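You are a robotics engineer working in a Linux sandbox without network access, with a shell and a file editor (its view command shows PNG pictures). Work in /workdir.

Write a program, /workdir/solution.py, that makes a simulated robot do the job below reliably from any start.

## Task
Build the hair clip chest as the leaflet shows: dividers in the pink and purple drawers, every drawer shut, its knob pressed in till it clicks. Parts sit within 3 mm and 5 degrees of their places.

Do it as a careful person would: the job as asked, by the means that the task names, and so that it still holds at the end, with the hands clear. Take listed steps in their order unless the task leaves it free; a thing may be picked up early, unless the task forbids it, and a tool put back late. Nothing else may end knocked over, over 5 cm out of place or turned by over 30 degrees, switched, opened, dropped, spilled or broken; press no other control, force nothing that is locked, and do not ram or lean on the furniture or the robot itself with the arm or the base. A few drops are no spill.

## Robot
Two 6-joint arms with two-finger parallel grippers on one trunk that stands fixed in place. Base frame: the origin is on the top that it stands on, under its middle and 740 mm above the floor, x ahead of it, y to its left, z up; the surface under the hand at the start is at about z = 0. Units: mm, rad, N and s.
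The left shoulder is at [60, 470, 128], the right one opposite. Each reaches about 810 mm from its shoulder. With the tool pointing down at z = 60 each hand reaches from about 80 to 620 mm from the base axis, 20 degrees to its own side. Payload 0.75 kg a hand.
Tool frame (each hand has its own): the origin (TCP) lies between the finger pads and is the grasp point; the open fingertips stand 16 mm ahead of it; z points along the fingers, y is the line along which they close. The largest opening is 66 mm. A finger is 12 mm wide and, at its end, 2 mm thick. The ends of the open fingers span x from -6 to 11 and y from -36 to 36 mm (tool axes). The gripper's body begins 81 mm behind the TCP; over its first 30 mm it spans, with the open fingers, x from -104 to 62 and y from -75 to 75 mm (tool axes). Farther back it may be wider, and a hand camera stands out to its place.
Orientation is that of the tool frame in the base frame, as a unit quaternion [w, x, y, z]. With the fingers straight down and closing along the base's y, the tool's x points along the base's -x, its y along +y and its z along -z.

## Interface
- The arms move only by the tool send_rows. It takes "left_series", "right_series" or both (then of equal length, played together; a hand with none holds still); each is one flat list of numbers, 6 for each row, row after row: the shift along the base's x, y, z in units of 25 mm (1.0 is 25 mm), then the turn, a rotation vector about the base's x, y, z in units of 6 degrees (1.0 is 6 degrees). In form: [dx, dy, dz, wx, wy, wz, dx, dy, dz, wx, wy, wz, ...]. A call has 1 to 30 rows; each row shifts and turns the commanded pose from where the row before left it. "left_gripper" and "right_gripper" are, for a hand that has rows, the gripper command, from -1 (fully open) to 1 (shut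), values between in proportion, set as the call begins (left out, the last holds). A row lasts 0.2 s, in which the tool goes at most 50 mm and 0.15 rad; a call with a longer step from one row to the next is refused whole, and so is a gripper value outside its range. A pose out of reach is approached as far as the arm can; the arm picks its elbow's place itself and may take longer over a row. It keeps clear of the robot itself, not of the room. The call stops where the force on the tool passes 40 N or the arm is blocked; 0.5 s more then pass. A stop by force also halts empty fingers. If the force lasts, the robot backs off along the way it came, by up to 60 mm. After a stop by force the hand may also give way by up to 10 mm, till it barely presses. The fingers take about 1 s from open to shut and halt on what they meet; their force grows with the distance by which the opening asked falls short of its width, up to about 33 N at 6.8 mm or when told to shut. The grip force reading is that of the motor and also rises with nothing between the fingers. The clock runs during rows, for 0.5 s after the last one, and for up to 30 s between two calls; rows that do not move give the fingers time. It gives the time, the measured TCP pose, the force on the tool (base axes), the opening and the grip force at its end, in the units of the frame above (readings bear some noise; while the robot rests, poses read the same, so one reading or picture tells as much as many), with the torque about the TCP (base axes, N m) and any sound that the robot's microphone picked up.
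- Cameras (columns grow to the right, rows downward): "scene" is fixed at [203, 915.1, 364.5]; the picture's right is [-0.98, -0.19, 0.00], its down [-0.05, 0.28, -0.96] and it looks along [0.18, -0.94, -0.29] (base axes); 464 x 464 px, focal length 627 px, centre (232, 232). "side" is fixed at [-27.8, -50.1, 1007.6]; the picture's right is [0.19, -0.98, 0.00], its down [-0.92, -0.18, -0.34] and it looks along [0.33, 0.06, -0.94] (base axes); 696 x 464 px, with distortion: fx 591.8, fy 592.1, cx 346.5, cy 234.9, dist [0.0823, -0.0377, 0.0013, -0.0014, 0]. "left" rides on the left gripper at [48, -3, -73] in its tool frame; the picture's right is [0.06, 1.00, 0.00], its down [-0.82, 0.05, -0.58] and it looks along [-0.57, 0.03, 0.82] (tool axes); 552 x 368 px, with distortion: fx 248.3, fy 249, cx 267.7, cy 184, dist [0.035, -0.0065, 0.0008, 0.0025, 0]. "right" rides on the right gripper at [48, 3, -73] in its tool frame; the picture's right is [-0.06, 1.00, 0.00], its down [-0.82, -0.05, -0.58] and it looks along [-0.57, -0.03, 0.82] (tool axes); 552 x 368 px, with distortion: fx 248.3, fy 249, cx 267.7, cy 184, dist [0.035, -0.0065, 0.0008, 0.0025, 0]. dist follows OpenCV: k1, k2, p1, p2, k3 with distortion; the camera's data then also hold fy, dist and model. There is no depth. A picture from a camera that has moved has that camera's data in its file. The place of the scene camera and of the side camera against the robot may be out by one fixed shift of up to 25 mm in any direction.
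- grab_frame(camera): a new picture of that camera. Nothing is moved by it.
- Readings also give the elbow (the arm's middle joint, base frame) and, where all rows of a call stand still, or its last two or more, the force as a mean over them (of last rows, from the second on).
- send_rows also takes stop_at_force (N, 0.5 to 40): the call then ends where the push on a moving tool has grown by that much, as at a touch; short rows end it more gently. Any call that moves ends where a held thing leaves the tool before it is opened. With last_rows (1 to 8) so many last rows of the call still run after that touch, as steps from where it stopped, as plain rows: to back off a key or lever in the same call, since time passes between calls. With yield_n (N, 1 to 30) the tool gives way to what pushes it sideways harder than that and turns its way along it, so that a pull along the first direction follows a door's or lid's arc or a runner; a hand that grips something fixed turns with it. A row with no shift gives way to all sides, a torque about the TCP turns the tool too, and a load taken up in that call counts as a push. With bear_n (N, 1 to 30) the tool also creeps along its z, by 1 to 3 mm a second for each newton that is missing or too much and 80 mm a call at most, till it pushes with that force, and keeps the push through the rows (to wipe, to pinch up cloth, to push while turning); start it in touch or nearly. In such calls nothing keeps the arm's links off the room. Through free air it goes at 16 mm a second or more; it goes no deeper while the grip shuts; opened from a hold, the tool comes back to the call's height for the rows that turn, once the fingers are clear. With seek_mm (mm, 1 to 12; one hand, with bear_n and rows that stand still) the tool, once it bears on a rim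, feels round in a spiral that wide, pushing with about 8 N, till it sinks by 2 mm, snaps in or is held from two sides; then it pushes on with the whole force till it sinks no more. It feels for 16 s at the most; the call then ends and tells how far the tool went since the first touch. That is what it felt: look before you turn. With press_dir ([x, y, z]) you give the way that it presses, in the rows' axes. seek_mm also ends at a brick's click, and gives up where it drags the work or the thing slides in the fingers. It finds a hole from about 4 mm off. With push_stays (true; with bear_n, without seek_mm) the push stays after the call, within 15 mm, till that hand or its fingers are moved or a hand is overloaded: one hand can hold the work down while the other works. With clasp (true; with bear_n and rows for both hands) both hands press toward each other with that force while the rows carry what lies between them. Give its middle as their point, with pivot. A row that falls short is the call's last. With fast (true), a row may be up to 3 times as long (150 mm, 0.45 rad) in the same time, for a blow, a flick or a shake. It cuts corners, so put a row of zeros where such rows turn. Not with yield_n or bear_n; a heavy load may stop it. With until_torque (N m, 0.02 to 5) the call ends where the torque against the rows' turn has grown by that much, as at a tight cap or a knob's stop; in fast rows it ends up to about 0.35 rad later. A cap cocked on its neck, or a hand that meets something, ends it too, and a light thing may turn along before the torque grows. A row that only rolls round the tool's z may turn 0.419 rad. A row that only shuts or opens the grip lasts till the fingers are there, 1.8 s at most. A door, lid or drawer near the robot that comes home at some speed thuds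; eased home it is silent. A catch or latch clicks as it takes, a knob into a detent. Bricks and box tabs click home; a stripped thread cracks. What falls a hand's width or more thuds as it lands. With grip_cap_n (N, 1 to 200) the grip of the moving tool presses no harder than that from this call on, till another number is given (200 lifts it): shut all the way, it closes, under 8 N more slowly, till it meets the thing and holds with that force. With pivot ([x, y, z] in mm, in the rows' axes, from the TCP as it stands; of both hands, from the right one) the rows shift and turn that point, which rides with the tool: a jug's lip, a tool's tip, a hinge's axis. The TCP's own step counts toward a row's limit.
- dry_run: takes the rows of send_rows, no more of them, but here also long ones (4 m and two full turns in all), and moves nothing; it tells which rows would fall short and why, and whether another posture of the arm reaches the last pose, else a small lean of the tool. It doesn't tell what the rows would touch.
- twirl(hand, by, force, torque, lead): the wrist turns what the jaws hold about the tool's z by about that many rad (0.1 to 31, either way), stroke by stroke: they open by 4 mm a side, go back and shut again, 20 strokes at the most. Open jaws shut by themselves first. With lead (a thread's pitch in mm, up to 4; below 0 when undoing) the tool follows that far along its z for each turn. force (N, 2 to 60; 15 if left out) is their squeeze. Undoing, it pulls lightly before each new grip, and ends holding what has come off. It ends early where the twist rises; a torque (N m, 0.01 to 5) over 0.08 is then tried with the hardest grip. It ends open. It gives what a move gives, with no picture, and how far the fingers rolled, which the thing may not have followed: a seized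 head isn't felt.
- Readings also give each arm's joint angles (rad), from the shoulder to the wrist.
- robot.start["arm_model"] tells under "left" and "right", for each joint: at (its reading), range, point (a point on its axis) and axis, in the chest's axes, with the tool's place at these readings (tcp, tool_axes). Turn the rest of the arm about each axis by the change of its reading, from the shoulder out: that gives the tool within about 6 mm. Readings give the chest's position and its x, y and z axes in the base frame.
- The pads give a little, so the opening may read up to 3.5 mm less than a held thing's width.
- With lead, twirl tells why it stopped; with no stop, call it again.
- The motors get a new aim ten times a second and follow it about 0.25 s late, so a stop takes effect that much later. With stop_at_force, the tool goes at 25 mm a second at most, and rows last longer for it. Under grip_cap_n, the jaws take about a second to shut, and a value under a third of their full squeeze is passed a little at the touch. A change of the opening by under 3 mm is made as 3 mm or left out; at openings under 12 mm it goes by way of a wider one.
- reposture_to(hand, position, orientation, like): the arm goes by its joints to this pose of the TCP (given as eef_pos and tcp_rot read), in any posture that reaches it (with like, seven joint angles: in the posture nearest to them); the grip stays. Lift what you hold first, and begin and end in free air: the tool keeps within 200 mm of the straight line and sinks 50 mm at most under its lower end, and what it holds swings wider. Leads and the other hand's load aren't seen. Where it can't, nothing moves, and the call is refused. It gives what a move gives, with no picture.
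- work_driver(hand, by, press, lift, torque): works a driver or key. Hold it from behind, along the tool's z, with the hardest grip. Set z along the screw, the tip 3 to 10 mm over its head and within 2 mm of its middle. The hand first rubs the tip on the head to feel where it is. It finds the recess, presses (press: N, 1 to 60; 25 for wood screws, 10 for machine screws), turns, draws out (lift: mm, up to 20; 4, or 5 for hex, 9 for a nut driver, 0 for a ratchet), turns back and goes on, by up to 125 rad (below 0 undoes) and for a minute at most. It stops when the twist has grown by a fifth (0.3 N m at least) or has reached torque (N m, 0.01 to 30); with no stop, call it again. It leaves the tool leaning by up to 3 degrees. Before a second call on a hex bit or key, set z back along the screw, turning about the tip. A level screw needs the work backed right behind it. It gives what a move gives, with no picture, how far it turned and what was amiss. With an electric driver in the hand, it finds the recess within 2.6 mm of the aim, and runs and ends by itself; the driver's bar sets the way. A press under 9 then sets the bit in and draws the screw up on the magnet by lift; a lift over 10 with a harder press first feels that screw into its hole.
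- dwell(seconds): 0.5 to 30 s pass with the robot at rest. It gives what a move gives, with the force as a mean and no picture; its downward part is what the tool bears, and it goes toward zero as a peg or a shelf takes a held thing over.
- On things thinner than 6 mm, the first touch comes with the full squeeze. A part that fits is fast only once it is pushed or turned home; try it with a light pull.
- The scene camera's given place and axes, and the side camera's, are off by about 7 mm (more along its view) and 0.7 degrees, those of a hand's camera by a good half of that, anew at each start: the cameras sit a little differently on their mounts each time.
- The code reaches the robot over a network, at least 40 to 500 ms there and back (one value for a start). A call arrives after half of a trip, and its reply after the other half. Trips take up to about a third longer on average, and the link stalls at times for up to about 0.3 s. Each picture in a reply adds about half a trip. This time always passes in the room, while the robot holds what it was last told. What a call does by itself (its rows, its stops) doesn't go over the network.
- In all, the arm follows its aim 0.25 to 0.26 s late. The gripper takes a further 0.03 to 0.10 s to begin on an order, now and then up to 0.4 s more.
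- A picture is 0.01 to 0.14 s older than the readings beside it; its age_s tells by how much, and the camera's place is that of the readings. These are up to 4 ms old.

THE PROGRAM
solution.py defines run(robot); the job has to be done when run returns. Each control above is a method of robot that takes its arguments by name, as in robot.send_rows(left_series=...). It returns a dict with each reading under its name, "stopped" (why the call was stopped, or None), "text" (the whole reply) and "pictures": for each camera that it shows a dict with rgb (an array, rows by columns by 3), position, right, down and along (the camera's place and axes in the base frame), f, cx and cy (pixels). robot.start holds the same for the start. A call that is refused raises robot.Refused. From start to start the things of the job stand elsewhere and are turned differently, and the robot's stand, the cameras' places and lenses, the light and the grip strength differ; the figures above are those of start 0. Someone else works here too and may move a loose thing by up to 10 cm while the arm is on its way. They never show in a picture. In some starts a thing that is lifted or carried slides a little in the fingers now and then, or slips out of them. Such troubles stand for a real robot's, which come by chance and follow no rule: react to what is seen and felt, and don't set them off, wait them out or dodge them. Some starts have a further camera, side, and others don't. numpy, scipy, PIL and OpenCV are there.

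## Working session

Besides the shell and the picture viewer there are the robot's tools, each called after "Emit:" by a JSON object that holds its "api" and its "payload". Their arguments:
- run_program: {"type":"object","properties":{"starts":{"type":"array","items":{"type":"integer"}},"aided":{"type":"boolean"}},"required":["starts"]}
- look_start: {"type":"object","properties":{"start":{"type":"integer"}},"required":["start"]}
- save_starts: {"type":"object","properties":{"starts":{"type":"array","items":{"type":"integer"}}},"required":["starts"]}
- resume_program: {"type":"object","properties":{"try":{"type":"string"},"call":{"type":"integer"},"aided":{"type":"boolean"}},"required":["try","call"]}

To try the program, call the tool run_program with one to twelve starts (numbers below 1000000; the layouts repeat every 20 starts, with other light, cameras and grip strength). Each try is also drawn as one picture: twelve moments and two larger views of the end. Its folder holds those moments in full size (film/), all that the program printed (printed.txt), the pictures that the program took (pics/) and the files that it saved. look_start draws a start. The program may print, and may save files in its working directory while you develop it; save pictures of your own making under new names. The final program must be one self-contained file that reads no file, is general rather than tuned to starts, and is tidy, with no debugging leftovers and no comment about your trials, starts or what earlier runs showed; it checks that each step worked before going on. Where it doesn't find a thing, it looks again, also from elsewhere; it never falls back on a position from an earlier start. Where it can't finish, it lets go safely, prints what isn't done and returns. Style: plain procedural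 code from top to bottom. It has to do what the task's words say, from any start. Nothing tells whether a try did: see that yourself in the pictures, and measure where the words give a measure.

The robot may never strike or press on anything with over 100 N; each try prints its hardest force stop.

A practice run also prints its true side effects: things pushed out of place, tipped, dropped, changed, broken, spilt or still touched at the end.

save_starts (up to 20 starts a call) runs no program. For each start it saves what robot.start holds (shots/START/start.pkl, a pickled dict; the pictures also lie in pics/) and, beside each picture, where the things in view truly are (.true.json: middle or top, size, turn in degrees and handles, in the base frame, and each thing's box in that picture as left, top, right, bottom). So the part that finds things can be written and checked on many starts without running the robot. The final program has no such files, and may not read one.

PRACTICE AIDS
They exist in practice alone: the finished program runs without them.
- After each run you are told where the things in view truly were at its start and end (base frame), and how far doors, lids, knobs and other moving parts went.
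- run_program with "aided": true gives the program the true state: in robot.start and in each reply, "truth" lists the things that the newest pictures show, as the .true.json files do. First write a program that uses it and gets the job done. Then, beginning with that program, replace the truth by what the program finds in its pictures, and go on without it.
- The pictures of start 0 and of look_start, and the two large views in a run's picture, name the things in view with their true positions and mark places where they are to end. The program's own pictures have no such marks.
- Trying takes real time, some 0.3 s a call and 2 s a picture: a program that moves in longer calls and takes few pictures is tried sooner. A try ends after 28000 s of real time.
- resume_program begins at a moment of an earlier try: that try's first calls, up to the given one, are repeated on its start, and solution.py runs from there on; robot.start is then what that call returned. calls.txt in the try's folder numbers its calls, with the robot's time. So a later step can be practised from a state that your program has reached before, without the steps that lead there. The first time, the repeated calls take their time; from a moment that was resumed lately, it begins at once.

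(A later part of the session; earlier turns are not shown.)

Emit:
{"api": "run_program", "payload": {"starts": [190,191,192,193,194,195,196,197,198,199,200,201]}}

```text
start 190: the program ran to its end; ended at 1402 s after 670 calls; force stops 0; side effects: none; picture: runs/065_start190/film.png
truly, at the start (base frame, mm): clip chest base middle [390.0, -69.0, 32.0], turned -167.0 degrees; chest tier middle [307.0, 285.0, 27.0], turned -90.0 degrees; chest tier middle [439.0, 285.0, 27.0], turned -90.0 degrees; chest top middle [454.0, 128.0, 22.0], turned -90.0 degrees; purple chest drawer middle [439.0, -347.0, 21.0], turned -90.0 degrees; white drawer divider middle [366.0, 183.0, 19.0], turned 0.0 degrees; purple chest drawer middle [319.0, -261.0, 21.0], turned -90.0 degrees; white drawer divider middle [366.0, 148.0, 19.0], turned 0.0 degrees; green chest drawer middle [318.0, -433.0, 21.0], turned -90.0 degrees; green chest drawer middle [439.0, -261.0, 21.0], turned -90.0 degrees; pink chest drawer middle [319.0, -347.0, 21.0], turned -90.0 degrees; white drawer divider middle [366.0, 113.0, 19.0], turned 0.0 degrees; pink chest drawer middle [438.0, -433.0, 21.0], turned -90.0 degrees; white drawer divider middle [366.0, 78.0, 19.0], turned 0.0 degrees; drawer knob middle [275.0, 170.0, 16.0], turned 90.0 degrees; drawer knob middle [275.0, 130.0, 16.0], turned 90.0 degrees
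truly, at the end (base frame, mm): clip chest base middle [336.0, -57.0, 32.0], turned -107.0 degrees; chest tier middle [336.0, -57.0, 80.0], turned -107.0 degrees; chest tier middle [336.0, -57.0, 119.0], turned -107.0 degrees; chest top middle [335.0, -57.0, 153.0], turned -107.0 degrees; purple chest drawer middle [325.0, -87.0, 39.0], turned -107.0 degrees; white drawer divider middle [327.0, -87.0, 118.0], turned 73.0 degrees; purple chest drawer middle [343.0, -26.0, 39.0], turned -107.0 degrees; white drawer divider middle [346.0, -27.0, 118.0], turned 73.0 degrees; green chest drawer middle [324.0, -87.0, 78.0], turned -106.0 degrees; green chest drawer middle [343.0, -26.0, 78.0], turned -107.0 degrees; pink chest drawer middle [343.0, -26.0, 117.0], turned -107.0 degrees; white drawer divider middle [328.0, -87.0, 40.0], turned 73.0 degrees; pink chest drawer middle [324.0, -86.0, 117.0], turned -107.0 degrees; white drawer divider middle [346.0, -27.0, 40.0], turned -107.0 degrees; drawer knob middle [274.0, -72.0, 117.0], turned 73.0 degrees; drawer knob middle [275.0, -72.0, 78.0], turned 74.0 degrees

start 191: the program ran to its end; ended at 1111 s after 458 calls; force stops 0; side effects: none; picture: runs/065_start191/film.png
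truly, at the start (base frame, mm): clip chest base middle [338.0, 28.0, 32.0], turned -96.0 degrees; chest tier middle [257.0, 385.0, 27.0], turned -90.0 degrees; chest tier middle [389.0, 385.0, 27.0], turned -90.0 degrees; chest top middle [404.0, 228.0, 22.0], turned -90.0 degrees; purple chest drawer middle [381.0, -267.0, 21.0], turned -87.0 degrees; white drawer divider middle [316.0, 283.0, 19.0], turned 0.0 degrees; purple chest drawer middle [257.0, -188.0, 21.0], turned -87.0 degrees; white drawer divider middle [316.0, 248.0, 19.0], turned 0.0 degrees; green chest drawer middle [266.0, -360.0, 21.0], turned -87.0 degrees; green chest drawer middle [376.0, -182.0, 21.0], turned -87.0 degrees; pink chest drawer middle [261.0, -274.0, 21.0], turned -87.0 degrees; white drawer divider middle [316.0, 213.0, 19.0], turned 0.0 degrees; pink chest drawer middle [386.0, -353.0, 21.0], turned -87.0 degrees; white drawer divider middle [316.0, 178.0, 19.0], turned 0.0 degrees; drawer knob middle [225.0, 270.0, 16.0], turned 90.0 degrees; drawer knob middle [225.0, 230.0, 16.0], turned 90.0 degrees
truly, at the end (base frame, mm): clip chest base middle [338.0, 28.0, 32.0], turned -96.0 degrees; chest tier middle [257.0, 385.0, 27.0], turned -90.0 degrees; chest tier middle [389.0, 385.0, 27.0], turned -90.0 degrees; chest top middle [404.0, 228.0, 22.0], turned -90.0 degrees; purple chest drawer middle [381.0, -267.0, 21.0], turned -87.0 degrees; white drawer divider middle [316.0, 283.0, 19.0], turned 0.0 degrees; purple chest drawer middle [257.0, -188.0, 21.0], turned -87.0 degrees; white drawer divider middle [316.0, 248.0, 19.0], turned 0.0 degrees; green chest drawer middle [266.0, -360.0, 21.0], turned -87.0 degrees; green chest drawer middle [376.0, -182.0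, 21.0], turned -87.0 degrees; pink chest drawer middle [261.0, -274.0, 21.0], turned -87.0 degrees; white drawer divider middle [316.0, 213.0, 19.0], turned 0.0 degrees; pink chest drawer middle [386.0, -353.0, 21.0], turned -87.0 degrees; white drawer divider middle [316.0, 178.0, 19.0], turned 0.0 degrees; drawer knob middle [225.0, 270.0, 16.0], turned 90.0 degrees; drawer knob middle [225.0, 230.0, 16.0], turned 90.0 degrees
Trouble: no loose base part is to be seen
Trouble: no loose base part is to be seen
Trouble: no loose base part is to be seen
Trouble: no loose base part is to be seen
Trouble: no loose base part is to be seen
Not done: purple drawers, their dividers, first tier, green drawers, second tier, pink drawers, their dividers, top, knobs

start 192: the program ran to its end; ended at 1334 s after 718 calls; force stops 0; side effects: none; picture: runs/065_start192/film.png
truly, at the start (base frame, mm): clip chest base middle [410.0, 35.0, 32.0], turned -172.0 degrees; chest tier middle [307.0, 385.0, 27.0], turned -90.0 degrees; chest tier middle [439.0, 385.0, 27.0], turned -90.0 degrees; chest top middle [454.0, 228.0, 22.0], turned -90.0 degrees; purple chest drawer middle [423.0, -250.0, 21.0], turned -89.0 degrees; white drawer divider middle [366.0, 283.0, 19.0], turned 0.0 degrees; purple chest drawer middle [302.0, -166.0, 21.0], turned -89.0 degrees; white drawer divider middle [366.0, 248.0, 19.0], turned 0.0 degrees; green chest drawer middle [305.0, -338.0, 21.0], turned -89.0 degrees; green chest drawer middle [422.0, -164.0, 21.0], turned -89.0 degrees; pink chest drawer middle [303.0, -252.0, 21.0], turned -89.0 degrees; white drawer divider middle [366.0, 213.0, 19.0], turned 0.0 degrees; pink chest drawer middle [425.0, -336.0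, 21.0], turned -89.0 degrees; white drawer divider middle [366.0, 178.0, 19.0], turned 0.0 degrees; drawer knob middle [275.0, 270.0, 16.0], turned 90.0 degrees; drawer knob middle [275.0, 230.0, 16.0], turned 90.0 degrees
truly, at the end (base frame, mm): clip chest base middle [352.0, -2.0, 32.0], turned -90.0 degrees; chest tier middle [352.0, -2.0, 80.0], turned -89.0 degrees; chest tier middle [352.0, -1.0, 119.0], turned -89.0 degrees; chest top middle [352.0, -1.0, 153.0], turned -89.0 degrees; purple chest drawer middle [350.0, -33.0, 39.0], turned -89.0 degrees; white drawer divider middle [353.0, -33.0, 118.0], turned -89.0 degrees; purple chest drawer middle [350.0, 30.0, 39.0], turned -89.0 degrees; white drawer divider middle [352.0, 31.0, 118.0], turned 91.0 degrees; green chest drawer middle [350.0, -33.0, 78.0], turned -90.0 degrees; green chest drawer middle [350.0, 31.0, 78.0], turned -89.0 degrees; pink chest drawer middle [349.0, 31.0, 117.0], turned -89.0 degrees; white drawer divider middle [353.0, -33.0, 40.0], turned -89.0 degrees; pink chest drawer middle [350.0, -33.0, 117.0], turned -89.0 degrees; white drawer divider middle [353.0, 30.0, 40.0], turned 91.0 degrees; drawer knob middle [298.0, -33.0, 117.0], turned -89.0 degrees; drawer knob middle [298.0, -33.0, 78.0], turned 90.0 degrees

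start 193: the program ran to its end; ended at 1601 s after 729 calls; force stops 0; side effects: none; picture: runs/065_start193/film.png
truly, at the start (base frame, mm): clip chest base middle [372.0, 16.0, 32.0], turned 148.0 degrees; chest tier middle [307.0, 385.0, 27.0], turned -90.0 degrees; chest tier middle [439.0, 385.0, 27.0], turned -90.0 degrees; chest top middle [454.0, 228.0, 22.0], turned -90.0 degrees; purple chest drawer middle [423.0, -262.0, 21.0], turned -91.0 degrees; white drawer divider middle [366.0, 283.0, 19.0], turned 0.0 degrees; purple chest drawer middle [305.0, -173.0, 21.0], turned -91.0 degrees; white drawer divider middle [366.0, 248.0, 19.0], turned 0.0 degrees; green chest drawer middle [301.0, -345.0, 21.0], turned -91.0 degrees; green chest drawer middle [425.0, -176.0, 21.0], turned -91.0 degrees; pink chest drawer middle [303.0, -259.0, 21.0], turned -91.0 degrees; white drawer divider middle [366.0, 213.0, 19.0], turned 0.0 degrees; pink chest drawer middle [421.0, -348.0, 21.0], turned -91.0 degrees; white drawer divider middle [366.0, 178.0, 19.0], turned 0.0 degrees; drawer knob middle [275.0, 270.0, 16.0], turned 90.0 degrees; drawer knob middle [275.0, 230.0, 16.0], turned 90.0 degrees
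truly, at the end (base frame, mm): clip chest base middle [345.0, -1.0, 32.0], turned -89.0 degrees; chest tier middle [346.0, -1.0, 80.0], turned -89.0 degrees; chest tier middle [346.0, -1.0, 119.0], turned -89.0 degrees; chest top middle [346.0, 0.0, 153.0], turned -89.0 degrees; purple chest drawer middle [343.0, -33.0, 39.0], turned -89.0 degrees; purple chest drawer middle [342.0, 31.0, 39.0], turned -89.0 degrees; green chest drawer middle [344.0, -32.0, 78.0], turned -89.0 degrees; green chest drawer middle [343.0, 31.0, 78.0], turned -89.0 degrees; pink chest drawer middle [343.0, 31.0, 117.0], turned -88.0 degrees; pink chest drawer middle [345.0, -32.0, 117.0], turned -89.0 degrees; white drawer divider middle [345.0, 31.0, 40.0], turned -89.0 degrees; drawer knob middle [293.0, -34.0, 117.0], turned -89.0 degrees; drawer knob middle [292.0, -33.0, 78.0], turned 91.0 degrees; drawer knob middle [291.0, -34.0, 39.0], turned 91.0 degrees; drawer knob middle [291.0, 30.0, 117.0], turned 92.0 degrees; drawer knob middle [291.0, 30.0, 78.0], turned -89.0 degrees
Trouble: stopped in row 7 (right hand): the held thing left the tool; the commanded pose is now the measured one

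start 194: the program ran to its end; ended at 1359 s after 689 calls; force stops 0; side effects: none; picture: runs/065_start194/film.png
truly, at the start (base frame, mm): clip chest base middle [371.0, 3.0, 32.0], turned 179.0 degrees; chest tier middle [307.0, 335.0, 27.0], turned -90.0 degrees; chest tier middle [439.0, 335.0, 27.0], turned -90.0 degrees; chest top middle [454.0, 178.0, 22.0], turned -90.0 degrees; purple chest drawer middle [437.0, -298.0, 21.0], turned -91.0 degrees; white drawer divider middle [366.0, 233.0, 19.0], turned 0.0 degrees; purple chest drawer middle [318.0, -211.0, 21.0], turned -91.0 degrees; white drawer divider middle [366.0, 198.0, 19.0], turned 0.0 degrees; green chest drawer middle [316.0, -383.0, 21.0], turned -91.0 degrees; green chest drawer middle [438.0, -212.0, 21.0], turned -91.0 degrees; pink chest drawer middle [317.0, -297.0, 21.0], turned -91.0 degrees; white drawer divider middle [366.0, 163.0, 19.0], turned 0.0 degrees; pink chest drawer middle [436.0, -384.0, 21.0], turned -91.0 degrees; white drawer divider middle [366.0, 128.0, 19.0], turned 0.0 degrees; drawer knob middle [275.0, 220.0, 16.0], turned 90.0 degrees; drawer knob middle [275.0, 180.0, 16.0], turned 90.0 degrees
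truly, at the end (base frame, mm): clip chest base middle [338.0, -20.0, 32.0], turned -97.0 degrees; chest tier middle [338.0, -19.0, 80.0], turned -97.0 degrees; chest tier middle [338.0, -19.0, 119.0], turned -98.0 degrees; chest top middle [337.0, -19.0, 153.0], turned -98.0 degrees; purple chest drawer middle [332.0, -51.0, 39.0], turned -97.0 degrees; white drawer divider middle [334.0, -50.0, 118.0], turned 83.0 degrees; purple chest drawer middle [340.0, 12.0, 39.0], turned -97.0 degrees; green chest drawer middle [331.0, -50.0, 78.0], turned -97.0 degrees; green chest drawer middle [340.0, 12.0, 78.0], turned -97.0 degrees; pink chest drawer middle [339.0, 12.0, 117.0], turned -98.0 degrees; pink chest drawer middle [331.0, -50.0, 117.0], turned -97.0 degrees; white drawer divider middle [343.0, 12.0, 40.0], turned -97.0 degrees; drawer knob middle [280.0, -43.0, 117.0], turned -97.0 degrees; drawer knob middle [280.0, -44.0, 78.0], turned 83.0 degrees; drawer knob middle [280.0, -44.0, 39.0], turned 83.0 degrees; drawer knob middle [288.0, 20.0, 117.0], turned -98.0 degrees

start 195: the program ran to its end; ended at 1413 s after 735 calls; force stops 0; side effects: none; picture: runs/065_start195/film.png
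truly, at the start (base frame, mm): clip chest base middle [375.0, 14.0, 32.0], turned -23.0 degrees; chest tier middle [307.0, 385.0, 27.0], turned -90.0 degrees; chest tier middle [439.0, 385.0, 27.0], turned -90.0 degrees; chest top middle [454.0, 228.0, 22.0], turned -90.0 degrees; purple chest drawer middle [426.0, -235.0, 21.0], turned -91.0 degrees; white drawer divider middle [366.0, 283.0, 19.0], turned 0.0 degrees; purple chest drawer middle [307.0, -147.0, 21.0], turned -91.0 degrees; white drawer divider middle [366.0, 248.0, 19.0], turned 0.0 degrees; green chest drawer middle [304.0, -319.0, 21.0], turned -91.0 degrees; green chest drawer middle [427.0, -149.0, 21.0], turned -91.0 degrees; pink chest drawer middle [306.0, -233.0, 21.0], turned -91.0 degrees; white drawer divider middle [366.0, 213.0, 19.0], turned 0.0 degrees; pink chest drawer middle [424.0, -321.0, 21.0], turned -91.0 degrees; white drawer divider middle [366.0, 178.0, 19.0], turned 0.0 degrees; drawer knob middle [275.0, 270.0, 16.0], turned 90.0 degrees; drawer knob middle [275.0, 230.0, 16.0], turned 90.0 degrees
truly, at the end (base frame, mm): clip chest base middle [343.0, 2.0, 32.0], turned -89.0 degrees; chest tier middle [344.0, 2.0, 80.0], turned -89.0 degrees; chest tier middle [344.0, 2.0, 119.0], turned -89.0 degrees; chest top middle [344.0, 2.0, 153.0], turned -89.0 degrees; purple chest drawer middle [342.0, -29.0, 39.0], turned -89.0 degrees; purple chest drawer middle [341.0, 34.0, 39.0], turned -89.0 degrees; white drawer divider middle [344.0, 34.0, 118.0], turned -89.0 degrees; green chest drawer middle [342.0, -29.0, 78.0], turned -89.0 degrees; green chest drawer middle [341.0, 34.0, 78.0], turned -89.0 degrees; pink chest drawer middle [341.0, 34.0, 117.0], turned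 -89.0 degrees; white drawer divider middle [345.0, -29.0, 40.0], turned 91.0 degrees; pink chest drawer middle [342.0, -29.0, 117.0], turned -89.0 degrees; white drawer divider middle [344.0, 35.0, 40.0], turned 91.0 degrees; drawer knob middle [290.0, -30.0, 117.0], turned 91.0 degrees; drawer knob middle [290.0, -30.0, 78.0], turned 91.0 degrees; drawer knob middle [290.0, -30.0, 39.0], turned 91.0 degrees

start 196: the program ran to its end; ended at 1637 s after 679 calls; force stops 0; side effects: none; picture: runs/065_start196/film.png
truly, at the start (base frame, mm): clip chest base middle [407.0, 51.0, 32.0], turned -2.0 degrees; chest tier middle [307.0, 385.0, 27.0], turned -90.0 degrees; chest tier middle [439.0, 385.0, 27.0], turned -90.0 degrees; chest top middle [454.0, 228.0, 22.0], turned -90.0 degrees; purple chest drawer middle [432.0, -260.0, 21.0], turned -91.0 degrees; white drawer divider middle [366.0, 283.0, 19.0], turned 0.0 degrees; purple chest drawer middle [313.0, -173.0, 21.0], turned -91.0 degrees; white drawer divider middle [366.0, 248.0, 19.0], turned 0.0 degrees; green chest drawer middle [311.0, -345.0, 21.0], turned -91.0 degrees; green chest drawer middle [433.0, -174.0, 21.0], turned -91.0 degrees; pink chest drawer middle [312.0, -259.0, 21.0], turned -91.0 degrees; white drawer divider middle [366.0, 213.0, 19.0], turned 0.0 degrees; pink chest drawer middle [431.0, -346.0, 21.0], turned -91.0 degrees; white drawer divider middle [366.0, 178.0, 19.0], turned 0.0 degrees; drawer knob middle [275.0, 270.0, 16.0], turned 90.0 degrees; drawer knob middle [275.0, 230.0, 16.0], turned 90.0 degrees
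truly, at the end (base frame, mm): clip chest base middle [338.0, -1.0, 32.0], turned -89.0 degrees; chest tier middle [339.0, 0.0, 80.0], turned -89.0 degrees; chest tier middle [339.0, 0.0, 119.0], turned -89.0 degrees; chest top middle [339.0, 0.0, 153.0], turned -89.0 degrees; purple chest drawer middle [337.0, -32.0, 39.0], turned -89.0 degrees; white drawer divider middle [341.0, -32.0, 118.0], turned 91.0 degrees; purple chest drawer middle [336.0, 31.0, 39.0], turned -89.0 degrees; white drawer divider middle [340.0, 33.0, 118.0], turned 91.0 degrees; green chest drawer middle [337.0, -32.0, 78.0], turned -89.0 degrees; green chest drawer middle [336.0, 32.0, 78.0], turned -89.0 degrees; pink chest drawer middle [337.0, 32.0, 117.0], turned -89.0 degrees; white drawer divider middle [340.0, -32.0, 40.0], turned -89.0 degrees; pink chest drawer middle [337.0, -31.0, 117.0], turned -89.0 degrees; white drawer divider middle [339.0, 31.0, 40.0], turned 91.0 degrees; drawer knob middle [286.0, -32.0, 117.0], turned -89.0 degrees; drawer knob middle [285.0, -33.0, 78.0], turned -89.0 degrees
Trouble: green 1 is not where it was

start 197: the program ran to its end; ended at 1358 s after 684 calls; force stops 0; side effects: none; picture: runs/065_start197/film.png
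truly, at the start (base frame, mm): clip chest base middle [402.0, -74.0, 32.0], turned -100.0 degrees; chest tier middle [307.0, 285.0, 27.0], turned -90.0 degrees; chest tier middle [439.0, 285.0, 27.0], turned -90.0 degrees; chest top middle [454.0, 128.0, 22.0], turned -90.0 degrees; purple chest drawer middle [430.0, -373.0, 21.0], turned -89.0 degrees; white drawer divider middle [366.0, 183.0, 19.0], turned 0.0 degrees; purple chest drawer middle [308.0, -290.0, 21.0], turned -89.0 degrees; white drawer divider middle [366.0, 148.0, 19.0], turned 0.0 degrees; green chest drawer middle [312.0, -461.0, 21.0], turned -89.0 degrees; green chest drawer middle [428.0, -287.0, 21.0], turned -89.0 degrees; pink chest drawer middle [310.0, -376.0, 21.0], turned -89.0 degrees; white drawer divider middle [366.0, 113.0, 19.0], turned 0.0 degrees; pink chest drawer middle [432.0, -459.0, 21.0], turned -89.0 degrees; white drawer divider middle [366.0, 78.0, 19.0], turned 0.0 degrees; drawer knob middle [275.0, 170.0, 16.0], turned 90.0 degrees; drawer knob middle [275.0, 130.0, 16.0], turned 90.0 degrees
truly, at the end (base frame, mm): clip chest base middle [337.0, -54.0, 32.0], turned -105.0 degrees; chest tier middle [338.0, -54.0, 80.0], turned -105.0 degrees; chest tier middle [338.0, -54.0, 119.0], turned -105.0 degrees; chest top middle [338.0, -54.0, 153.0], turned -105.0 degrees; purple chest drawer middle [327.0, -84.0, 39.0], turned -105.0 degrees; white drawer divider middle [330.0, -85.0, 118.0], turned 75.0 degrees; purple chest drawer middle [343.0, -23.0, 39.0], turned -105.0 degrees; white drawer divider middle [347.0, -24.0, 118.0], turned 75.0 degrees; green chest drawer middle [327.0, -84.0, 78.0], turned -105.0 degrees; green chest drawer middle [344.0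, -23.0, 78.0], turned -105.0 degrees; pink chest drawer middle [344.0, -23.0, 117.0], turned -105.0 degrees; white drawer divider middle [330.0, -84.0, 40.0], turned 75.0 degrees; pink chest drawer middle [327.0, -84.0, 117.0], turned -105.0 degrees; white drawer divider middle [346.0, -23.0, 40.0], turned 75.0 degrees; drawer knob middle [277.0, -71.0, 117.0], turned 75.0 degrees; drawer knob middle [277.0, -70.0, 78.0], turned -105.0 degrees

start 198: the program ran to its end; ended at 1305 s after 713 calls; force stops 0; side effects: none; picture: runs/065_start198/film.png
truly, at the start (base frame, mm): clip chest base middle [360.0, 8.0, 32.0], turned -154.0 degrees; chest tier middle [307.0, 385.0, 27.0], turned -90.0 degrees; chest tier middle [439.0, 385.0, 27.0], turned -90.0 degrees; chest top middle [454.0, 228.0, 22.0], turned -90.0 degrees; purple chest drawer middle [431.0, -245.0, 21.0], turned -86.0 degrees; white drawer divider middle [366.0, 283.0, 19.0], turned 0.0 degrees; purple chest drawer middle [304.0, -169.0, 21.0], turned -86.0 degrees; white drawer divider middle [366.0, 248.0, 19.0], turned 0.0 degrees; green chest drawer middle [318.0, -340.0, 21.0], turned -86.0 degrees; green chest drawer middle [424.0, -159.0, 21.0], turned -86.0 degrees; pink chest drawer middle [311.0, -254.0, 21.0], turned -86.0 degrees; white drawer divider middle [366.0, 213.0, 19.0], turned 0.0 degrees; pink chest drawer middle [438.0, -331.0, 21.0], turned -86.0 degrees; white drawer divider middle [366.0, 178.0, 19.0], turned 0.0 degrees; drawer knob middle [275.0, 270.0, 16.0], turned 90.0 degrees; drawer knob middle [275.0, 230.0, 16.0], turned 90.0 degrees
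truly, at the end (base frame, mm): clip chest base middle [345.0, 0.0, 32.0], turned -90.0 degrees; chest tier middle [346.0, 0.0, 80.0], turned -90.0 degrees; chest tier middle [346.0, 0.0, 119.0], turned -90.0 degrees; chest top middle [346.0, 1.0, 153.0], turned -89.0 degrees; purple chest drawer middle [344.0, -33.0, 39.0], turned -89.0 degrees; purple chest drawer middle [343.0, 32.0, 39.0], turned -89.0 degrees; green chest drawer middle [344.0, -32.0, 78.0], turned -90.0 degrees; green chest drawer middle [343.0, 32.0, 78.0], turned -89.0 degrees; pink chest drawer middle [343.0, 32.0, 117.0], turned -89.0 degrees; white drawer divider middle [347.0, -32.0, 40.0], turned 91.0 degrees; pink chest drawer middle [344.0, -31.0, 117.0], turned -90.0 degrees; white drawer divider middle [346.0, 32.0, 40.0], turned -89.0 degrees; drawer knob middle [292.0, -31.0, 117.0], turned 90.0 degrees; drawer knob middle [292.0, -32.0, 78.0], turned 90.0 degrees; drawer knob middle [292.0, -33.0, 39.0], turned 91.0 degrees; drawer knob middle [291.0, 32.0, 117.0], turned 91.0 degrees
Trouble: stopped in row 6 (right hand): the held thing left the tool; the commanded pose is now the measured one

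start 199: the program ran to its end; ended at 1570 s after 703 calls; force stops 0; side effects: none; picture: runs/065_start199/film.png
truly, at the start (base frame, mm): clip chest base middle [398.0, 28.0, 32.0], turned -96.0 degrees; chest tier middle [307.0, 385.0, 27.0], turned -90.0 degrees; chest tier middle [439.0, 385.0, 27.0], turned -90.0 degrees; chest top middle [454.0, 228.0, 22.0], turned -90.0 degrees; purple chest drawer middle [434.0, -237.0, 21.0], turned -88.0 degrees; white drawer divider middle [366.0, 283.0, 19.0], turned 0.0 degrees; purple chest drawer middle [312.0, -155.0, 21.0], turned -88.0 degrees; white drawer divider middle [366.0, 248.0, 19.0], turned 0.0 degrees; green chest drawer middle [317.0, -327.0, 21.0], turned -88.0 degrees; green chest drawer middle [432.0, -151.0, 21.0], turned -88.0 degrees; pink chest drawer middle [314.0, -241.0, 21.0], turned -88.0 degrees; white drawer divider middle [366.0, 213.0, 19.0], turned 0.0 degrees; pink chest drawer middle [437.0, -323.0, 21.0], turned -88.0 degrees; white drawer divider middle [366.0, 178.0, 19.0], turned 0.0 degrees; drawer knob middle [275.0, 270.0, 16.0], turned 90.0 degrees; drawer knob middle [275.0, 230.0, 16.0], turned 90.0 degrees
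truly, at the end (base frame, mm): clip chest base middle [356.0, 4.0, 32.0], turned -90.0 degrees; chest tier middle [356.0, 4.0, 80.0], turned -90.0 degrees; chest tier middle [356.0, 4.0, 119.0], turned -90.0 degrees; chest top middle [356.0, 4.0, 153.0], turned -90.0 degrees; purple chest drawer middle [353.0, -27.0, 39.0], turned -90.0 degrees; white drawer divider middle [357.0, -28.0, 118.0], turned -90.0 degrees; purple chest drawer middle [353.0, 35.0, 39.0], turned -90.0 degrees; white drawer divider middle [357.0, 36.0, 118.0], turned -90.0 degrees; green chest drawer middle [353.0, -28.0, 78.0], turned -90.0 degrees; green chest drawer middle [354.0, 35.0, 78.0], turned -90.0 degrees; pink chest drawer middle [354.0, 36.0, 117.0], turned -90.0 degrees; white drawer divider middle [356.0, -28.0, 40.0], turned 90.0 degrees; pink chest drawer middle [354.0, -28.0, 117.0], turned -90.0 degrees; white drawer divider middle [357.0, 36.0, 40.0], turned -90.0 degrees; drawer knob middle [302.0, -28.0, 117.0], turned -90.0 degrees; drawer knob middle [302.0, -28.0, 78.0], turned 90.0 degrees

start 200: the program ran to its end; ended at 1351 s after 651 calls; force stops 0; side effects: none; picture: runs/065_start200/film.png
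truly, at the start (base frame, mm): clip chest base middle [416.0, 26.0, 32.0], turned 11.0 degrees; chest tier middle [307.0, 385.0, 27.0], turned -90.0 degrees; chest tier middle [439.0, 385.0, 27.0], turned -90.0 degrees; chest top middle [454.0, 228.0, 22.0], turned -90.0 degrees; purple chest drawer middle [428.0, -230.0, 21.0], turned -90.0 degrees; white drawer divider middle [366.0, 283.0, 19.0], turned 0.0 degrees; purple chest drawer middle [308.0, -144.0, 21.0], turned -90.0 degrees; white drawer divider middle [366.0, 248.0, 19.0], turned 0.0 degrees; green chest drawer middle [308.0, -316.0, 21.0], turned -90.0 degrees; green chest drawer middle [428.0, -144.0, 21.0], turned -90.0 degrees; pink chest drawer middle [308.0, -230.0, 21.0], turned -90.0 degrees; white drawer divider middle [366.0, 213.0, 19.0], turned 0.0 degrees; pink chest drawer middle [428.0, -316.0, 21.0], turned -90.0 degrees; white drawer divider middle [366.0, 178.0, 19.0], turned 0.0 degrees; drawer knob middle [275.0, 270.0, 16.0], turned 90.0 degrees; drawer knob middle [275.0, 230.0, 16.0], turned 90.0 degrees
truly, at the end (base frame, mm): clip chest base middle [349.0, -2.0, 32.0], turned -90.0 degrees; chest tier middle [350.0, -2.0, 80.0], turned -90.0 degrees; chest tier middle [350.0, -2.0, 119.0], turned -90.0 degrees; chest top middle [350.0, -2.0, 153.0], turned -90.0 degrees; purple chest drawer middle [347.0, -34.0, 39.0], turned -90.0 degrees; purple chest drawer middle [347.0, 29.0, 39.0], turned -90.0 degrees; green chest drawer middle [347.0, -33.0, 78.0], turned -90.0 degrees; green chest drawer middle [347.0, 30.0, 78.0], turned -89.0 degrees; pink chest drawer middle [347.0, 30.0, 117.0], turned -89.0 degrees; white drawer divider middle [350.0, -34.0, 40.0],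 turned -90.0 degrees; pink chest drawer middle [348.0, -34.0, 117.0], turned -89.0 degrees; white drawer divider middle [350.0, 29.0, 40.0], turned -90.0 degrees; drawer knob middle [296.0, -34.0, 117.0], turned -89.0 degrees; drawer knob middle [295.0, -34.0, 78.0], turned 90.0 degrees; drawer knob middle [295.0, -33.0, 39.0], turned -90.0 degrees; drawer knob middle [295.0, 29.0, 117.0], turned -89.0 degrees

start 201: the program ran to its end; ended at 1617 s after 743 calls; force stops 0; side effects: none; picture: runs/065_start201/film.png
truly, at the start (base frame, mm): clip chest base middle [383.0, 27.0, 32.0], turned -76.0 degrees; chest tier middle [307.0, 385.0, 27.0], turned -90.0 degrees; chest tier middle [439.0, 385.0, 27.0], turned -90.0 degrees; chest top middle [454.0, 228.0, 22.0], turned -90.0 degrees; purple chest drawer middle [431.0, -226.0, 21.0], turned -89.0 degrees; white drawer divider middle [366.0, 283.0, 19.0], turned 0.0 degrees; purple chest drawer middle [309.0, -142.0, 21.0], turned -89.0 degrees; white drawer divider middle [366.0, 248.0, 19.0], turned 0.0 degrees; green chest drawer middle [312.0, -314.0, 21.0], turned -89.0 degrees; green chest drawer middle [429.0, -140.0, 21.0], turned -89.0 degrees; pink chest drawer middle [311.0, -228.0, 21.0], turned -89.0 degrees; white drawer divider middle [366.0, 213.0, 19.0], turned 0.0 degrees; pink chest drawer middle [432.0, -312.0, 21.0], turned -89.0 degrees; white drawer divider middle [366.0, 178.0, 19.0], turned 0.0 degrees; drawer knob middle [275.0, 270.0, 16.0], turned 90.0 degrees; drawer knob middle [275.0, 230.0, 16.0], turned 90.0 degrees
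truly, at the end (base frame, mm): clip chest base middle [345.0, 2.0, 32.0], turned -90.0 degrees; chest tier middle [345.0, 2.0, 80.0], turned -90.0 degrees; chest tier middle [345.0, 2.0, 119.0], turned -89.0 degrees; chest top middle [345.0, 2.0, 153.0], turned -89.0 degrees; purple chest drawer middle [343.0, -30.0, 39.0], turned -89.0 degrees; white drawer divider middle [347.0, -30.0, 118.0], turned -90.0 degrees; purple chest drawer middle [342.0, 33.0, 39.0], turned -89.0 degrees; white drawer divider middle [346.0, 33.0, 118.0], turned -90.0 degrees; green chest drawer middle [343.0, -30.0, 78.0], turned -89.0 degrees; green chest drawer middle [343.0, 34.0, 78.0], turned -89.0 degrees; pink chest drawer middle [343.0, 34.0, 117.0], turned -90.0 degrees; white drawer divider middle [346.0, -30.0, 40.0], turned -89.0 degrees; pink chest drawer middle [344.0, -29.0, 117.0], turned -89.0 degrees; white drawer divider middle [345.0, 34.0, 40.0], turned 91.0 degrees; drawer knob middle [292.0, -30.0, 117.0], turned 91.0 degrees; drawer knob middle [291.0, -31.0, 78.0], turned 91.0 degrees
```

```bash
cd /workdir && cmp solution.py final_065.py && ls runs/065_start191 && ls runs/065_start191/pics | head -30 && ls runs/065_start191/pics | wc -l && for s in 190 191 192 193 194 195 196 197 198 199 200 201; do echo "== $s"; cat runs/065_start$s/printed.txt; done; ls src; wc -l src/*
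```

```text
calls.txt
film
film.png
pics
printed.txt
solution.py
000_left.json
000_left.png
000_right.json
000_right.png
000_scene.json
000_scene.png
000_side.json
000_side.png
008_left.json
008_left.png
011_left.json
011_left.png
014_left.json
014_left.png
018_right.json
018_right.png
021_right.json
021_right.png
024_right.json
024_right.png
028_left.json
028_left.png
030_left.json
030_left.png
033_left.json
033_left.png
037_right.json
037_right.png
040_right.json
040_right.png
380
== 190
== 191
Trouble: no loose base part is to be seen
Trouble: no loose base part is to be seen
Trouble: no loose base part is to be seen
Trouble: no loose base part is to be seen
Trouble: no loose base part is to be seen
Not done: purple drawers, their dividers, first tier, green drawers, second tier, pink drawers, their dividers, top, knobs
== 192
== 193
Trouble: stopped in row 7 (right hand): the held thing left the tool; the commanded pose is now the measured one
== 194
== 195
== 196
Trouble: green 1 is not where it was
== 197
== 198
Trouble: stopped in row 6 (right hand): the held thing left the tool; the commanded pose is now the measured one
== 199
== 200
== 201
a_geo.py
b_arm.py
c_model.py
d_vis.py
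e_filter.py
f_hands.py
g_steps.py
   87 src/a_geo.py
  293 src/b_arm.py
  105 src/c_model.py
  295 src/d_vis.py
  395 src/e_filter.py
  475 src/f_hands.py
  480 src/g_steps.py
 2130 total
```

View /workdir/runs/065_start191/film.png

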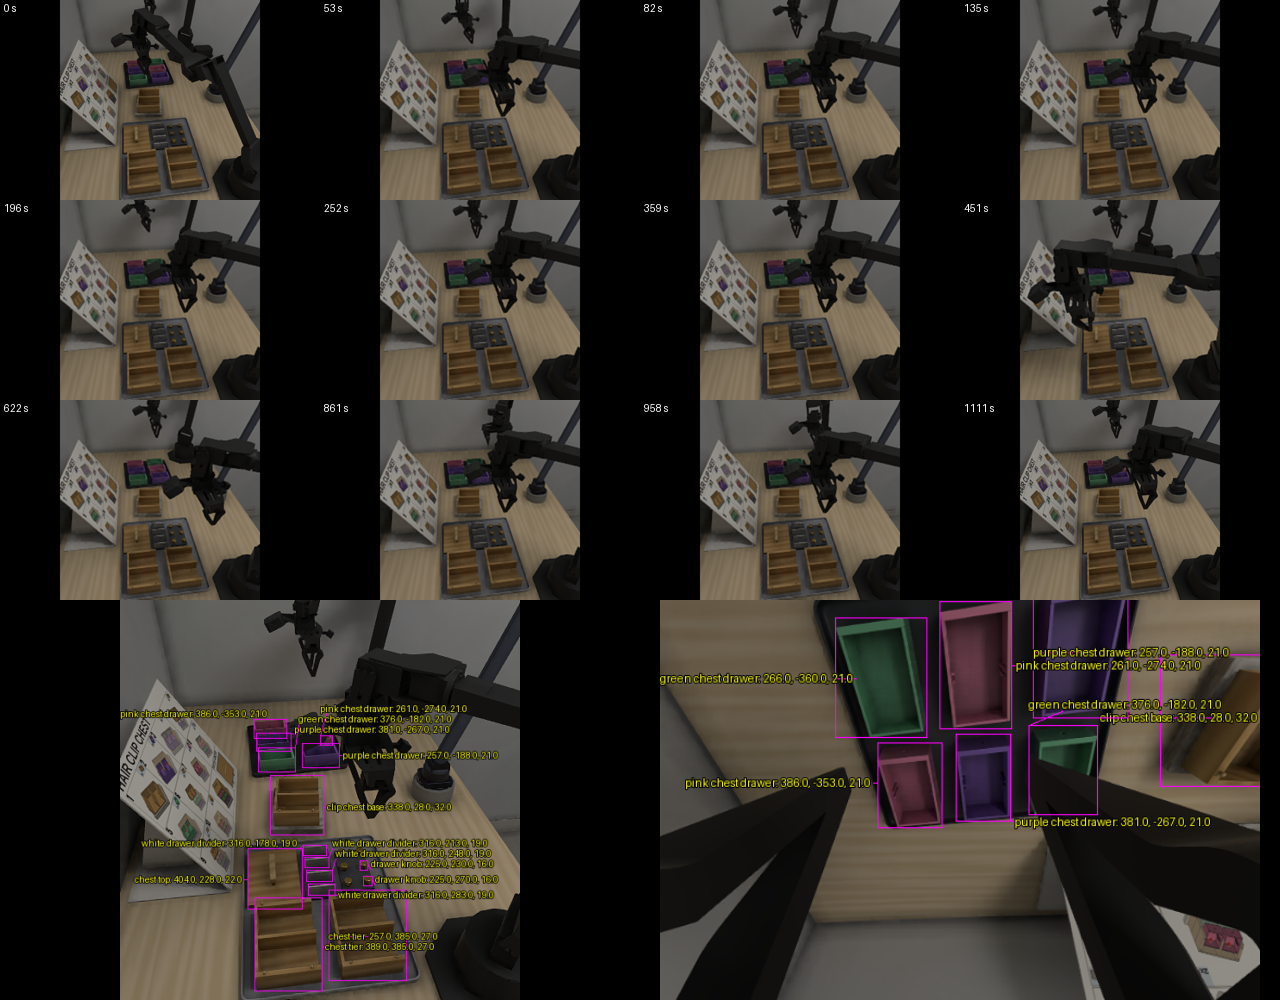

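```bash
cd /workdir && ls -ld --time-style=full-iso final_065.py runs/065_start*/film.png | awk '{print $6,$7,$9}'; ls runs/065_start190/film; cat dev/pics.py; python3 - <<'E'
import glob,cv2,numpy as np,os
ims=[]
for s in [190,192,193,194,195,196,197,198,199,200,201]:
    f=sorted(glob.glob(f'runs/065_start{s}/pics/*_left.png'),key=lambda p:int(os.path.basename(p).split('_')[0]))[-1]
    im=cv2.imread(f); im=np.clip(im.astype(float)*110/im.mean(),0,255).astype(np.uint8)
    cv2.putText(im,f'{s} {os.path.basename(f)}',(5,20),0,0.7,(0,255,255),2)
    ims.append(im)
ims.append(np.zeros_like(ims[0]))
cv2.imwrite('v/end_left.jpg',np.vstack([np.hstack(ims[i:i+3]) for i in range(0,12,3)]),[1,88])
ims=[]
for s in [190,192,193,194,195,196,197,198,199,200,201]:
    im=cv2.imread(f'runs/065_start{s}/film.png')[600:1000,120:520]
    f=sorted(glob.glob(f'runs/065_start{s}/film/*'))[-1]
    im=cv2.imread(f); im=cv2.resize(im,(440,440)); im=np.clip(im.astype(float)*110/im.mean(),0,255).astype(np.uint8)
    cv2.putText(im,f'{s} {os.path.basename(f)}',(5,20),0,0.6,(0,255,255),2)
    ims.append(im)
ims.append(np.zeros_like(ims[0]))
cv2.imwrite('v/end_scene.jpg',np.vstack([np.hstack(ims[i:i+4]) for i in range(0,12,4)]),[1,88])
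E
```

```text
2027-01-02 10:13:16.607915760 final_065.py
1970-01-01 00:00:00.000000000 runs/065_start190/film.png
1970-01-01 00:00:00.000000000 runs/065_start191/film.png
1970-01-01 00:00:00.000000000 runs/065_start192/film.png
1970-01-01 00:00:00.000000000 runs/065_start193/film.png
1970-01-01 00:00:00.000000000 runs/065_start194/film.png
1970-01-01 00:00:00.000000000 runs/065_start195/film.png
1970-01-01 00:00:00.000000000 runs/065_start196/film.png
1970-01-01 00:00:00.000000000 runs/065_start197/film.png
1970-01-01 00:00:00.000000000 runs/065_start198/film.png
1970-01-01 00:00:00.000000000 runs/065_start199/film.png
1970-01-01 00:00:00.000000000 runs/065_start200/film.png
1970-01-01 00:00:00.000000000 runs/065_start201/film.png
00_0s.png
01_53s.png
02_96s.png
03_163s.png
04_234s.png
05_329s.png
06_453s.png
07_637s.png
08_828s.png
09_1026s.png
10_1206s.png
11_1402s.png
import sys,cv2,numpy as np,glob
d=glob.glob('/workdir/runs/%s*'%sys.argv[1])[0]
ims=[]
for n in sys.argv[2:]:
    f=glob.glob('%s/pics/%03d_*.png'%(d,int(n)))[0]
    a=cv2.imread(f).astype(float);a=np.clip(255*(a/np.percentile(a,99.5))**.8,0,255).astype(np.uint8)
    cv2.putText(a,f.split('/')[-1],(5,15),0,.5,(0,255,255),1);ims.append(a)
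ims+=[ims[0]*0]*(len(ims)%2)
cv2.imwrite('/workdir/v/a.jpg',np.vstack([np.hstack(ims[i:i+2]) for i in range(0,len(ims),2)]))
```

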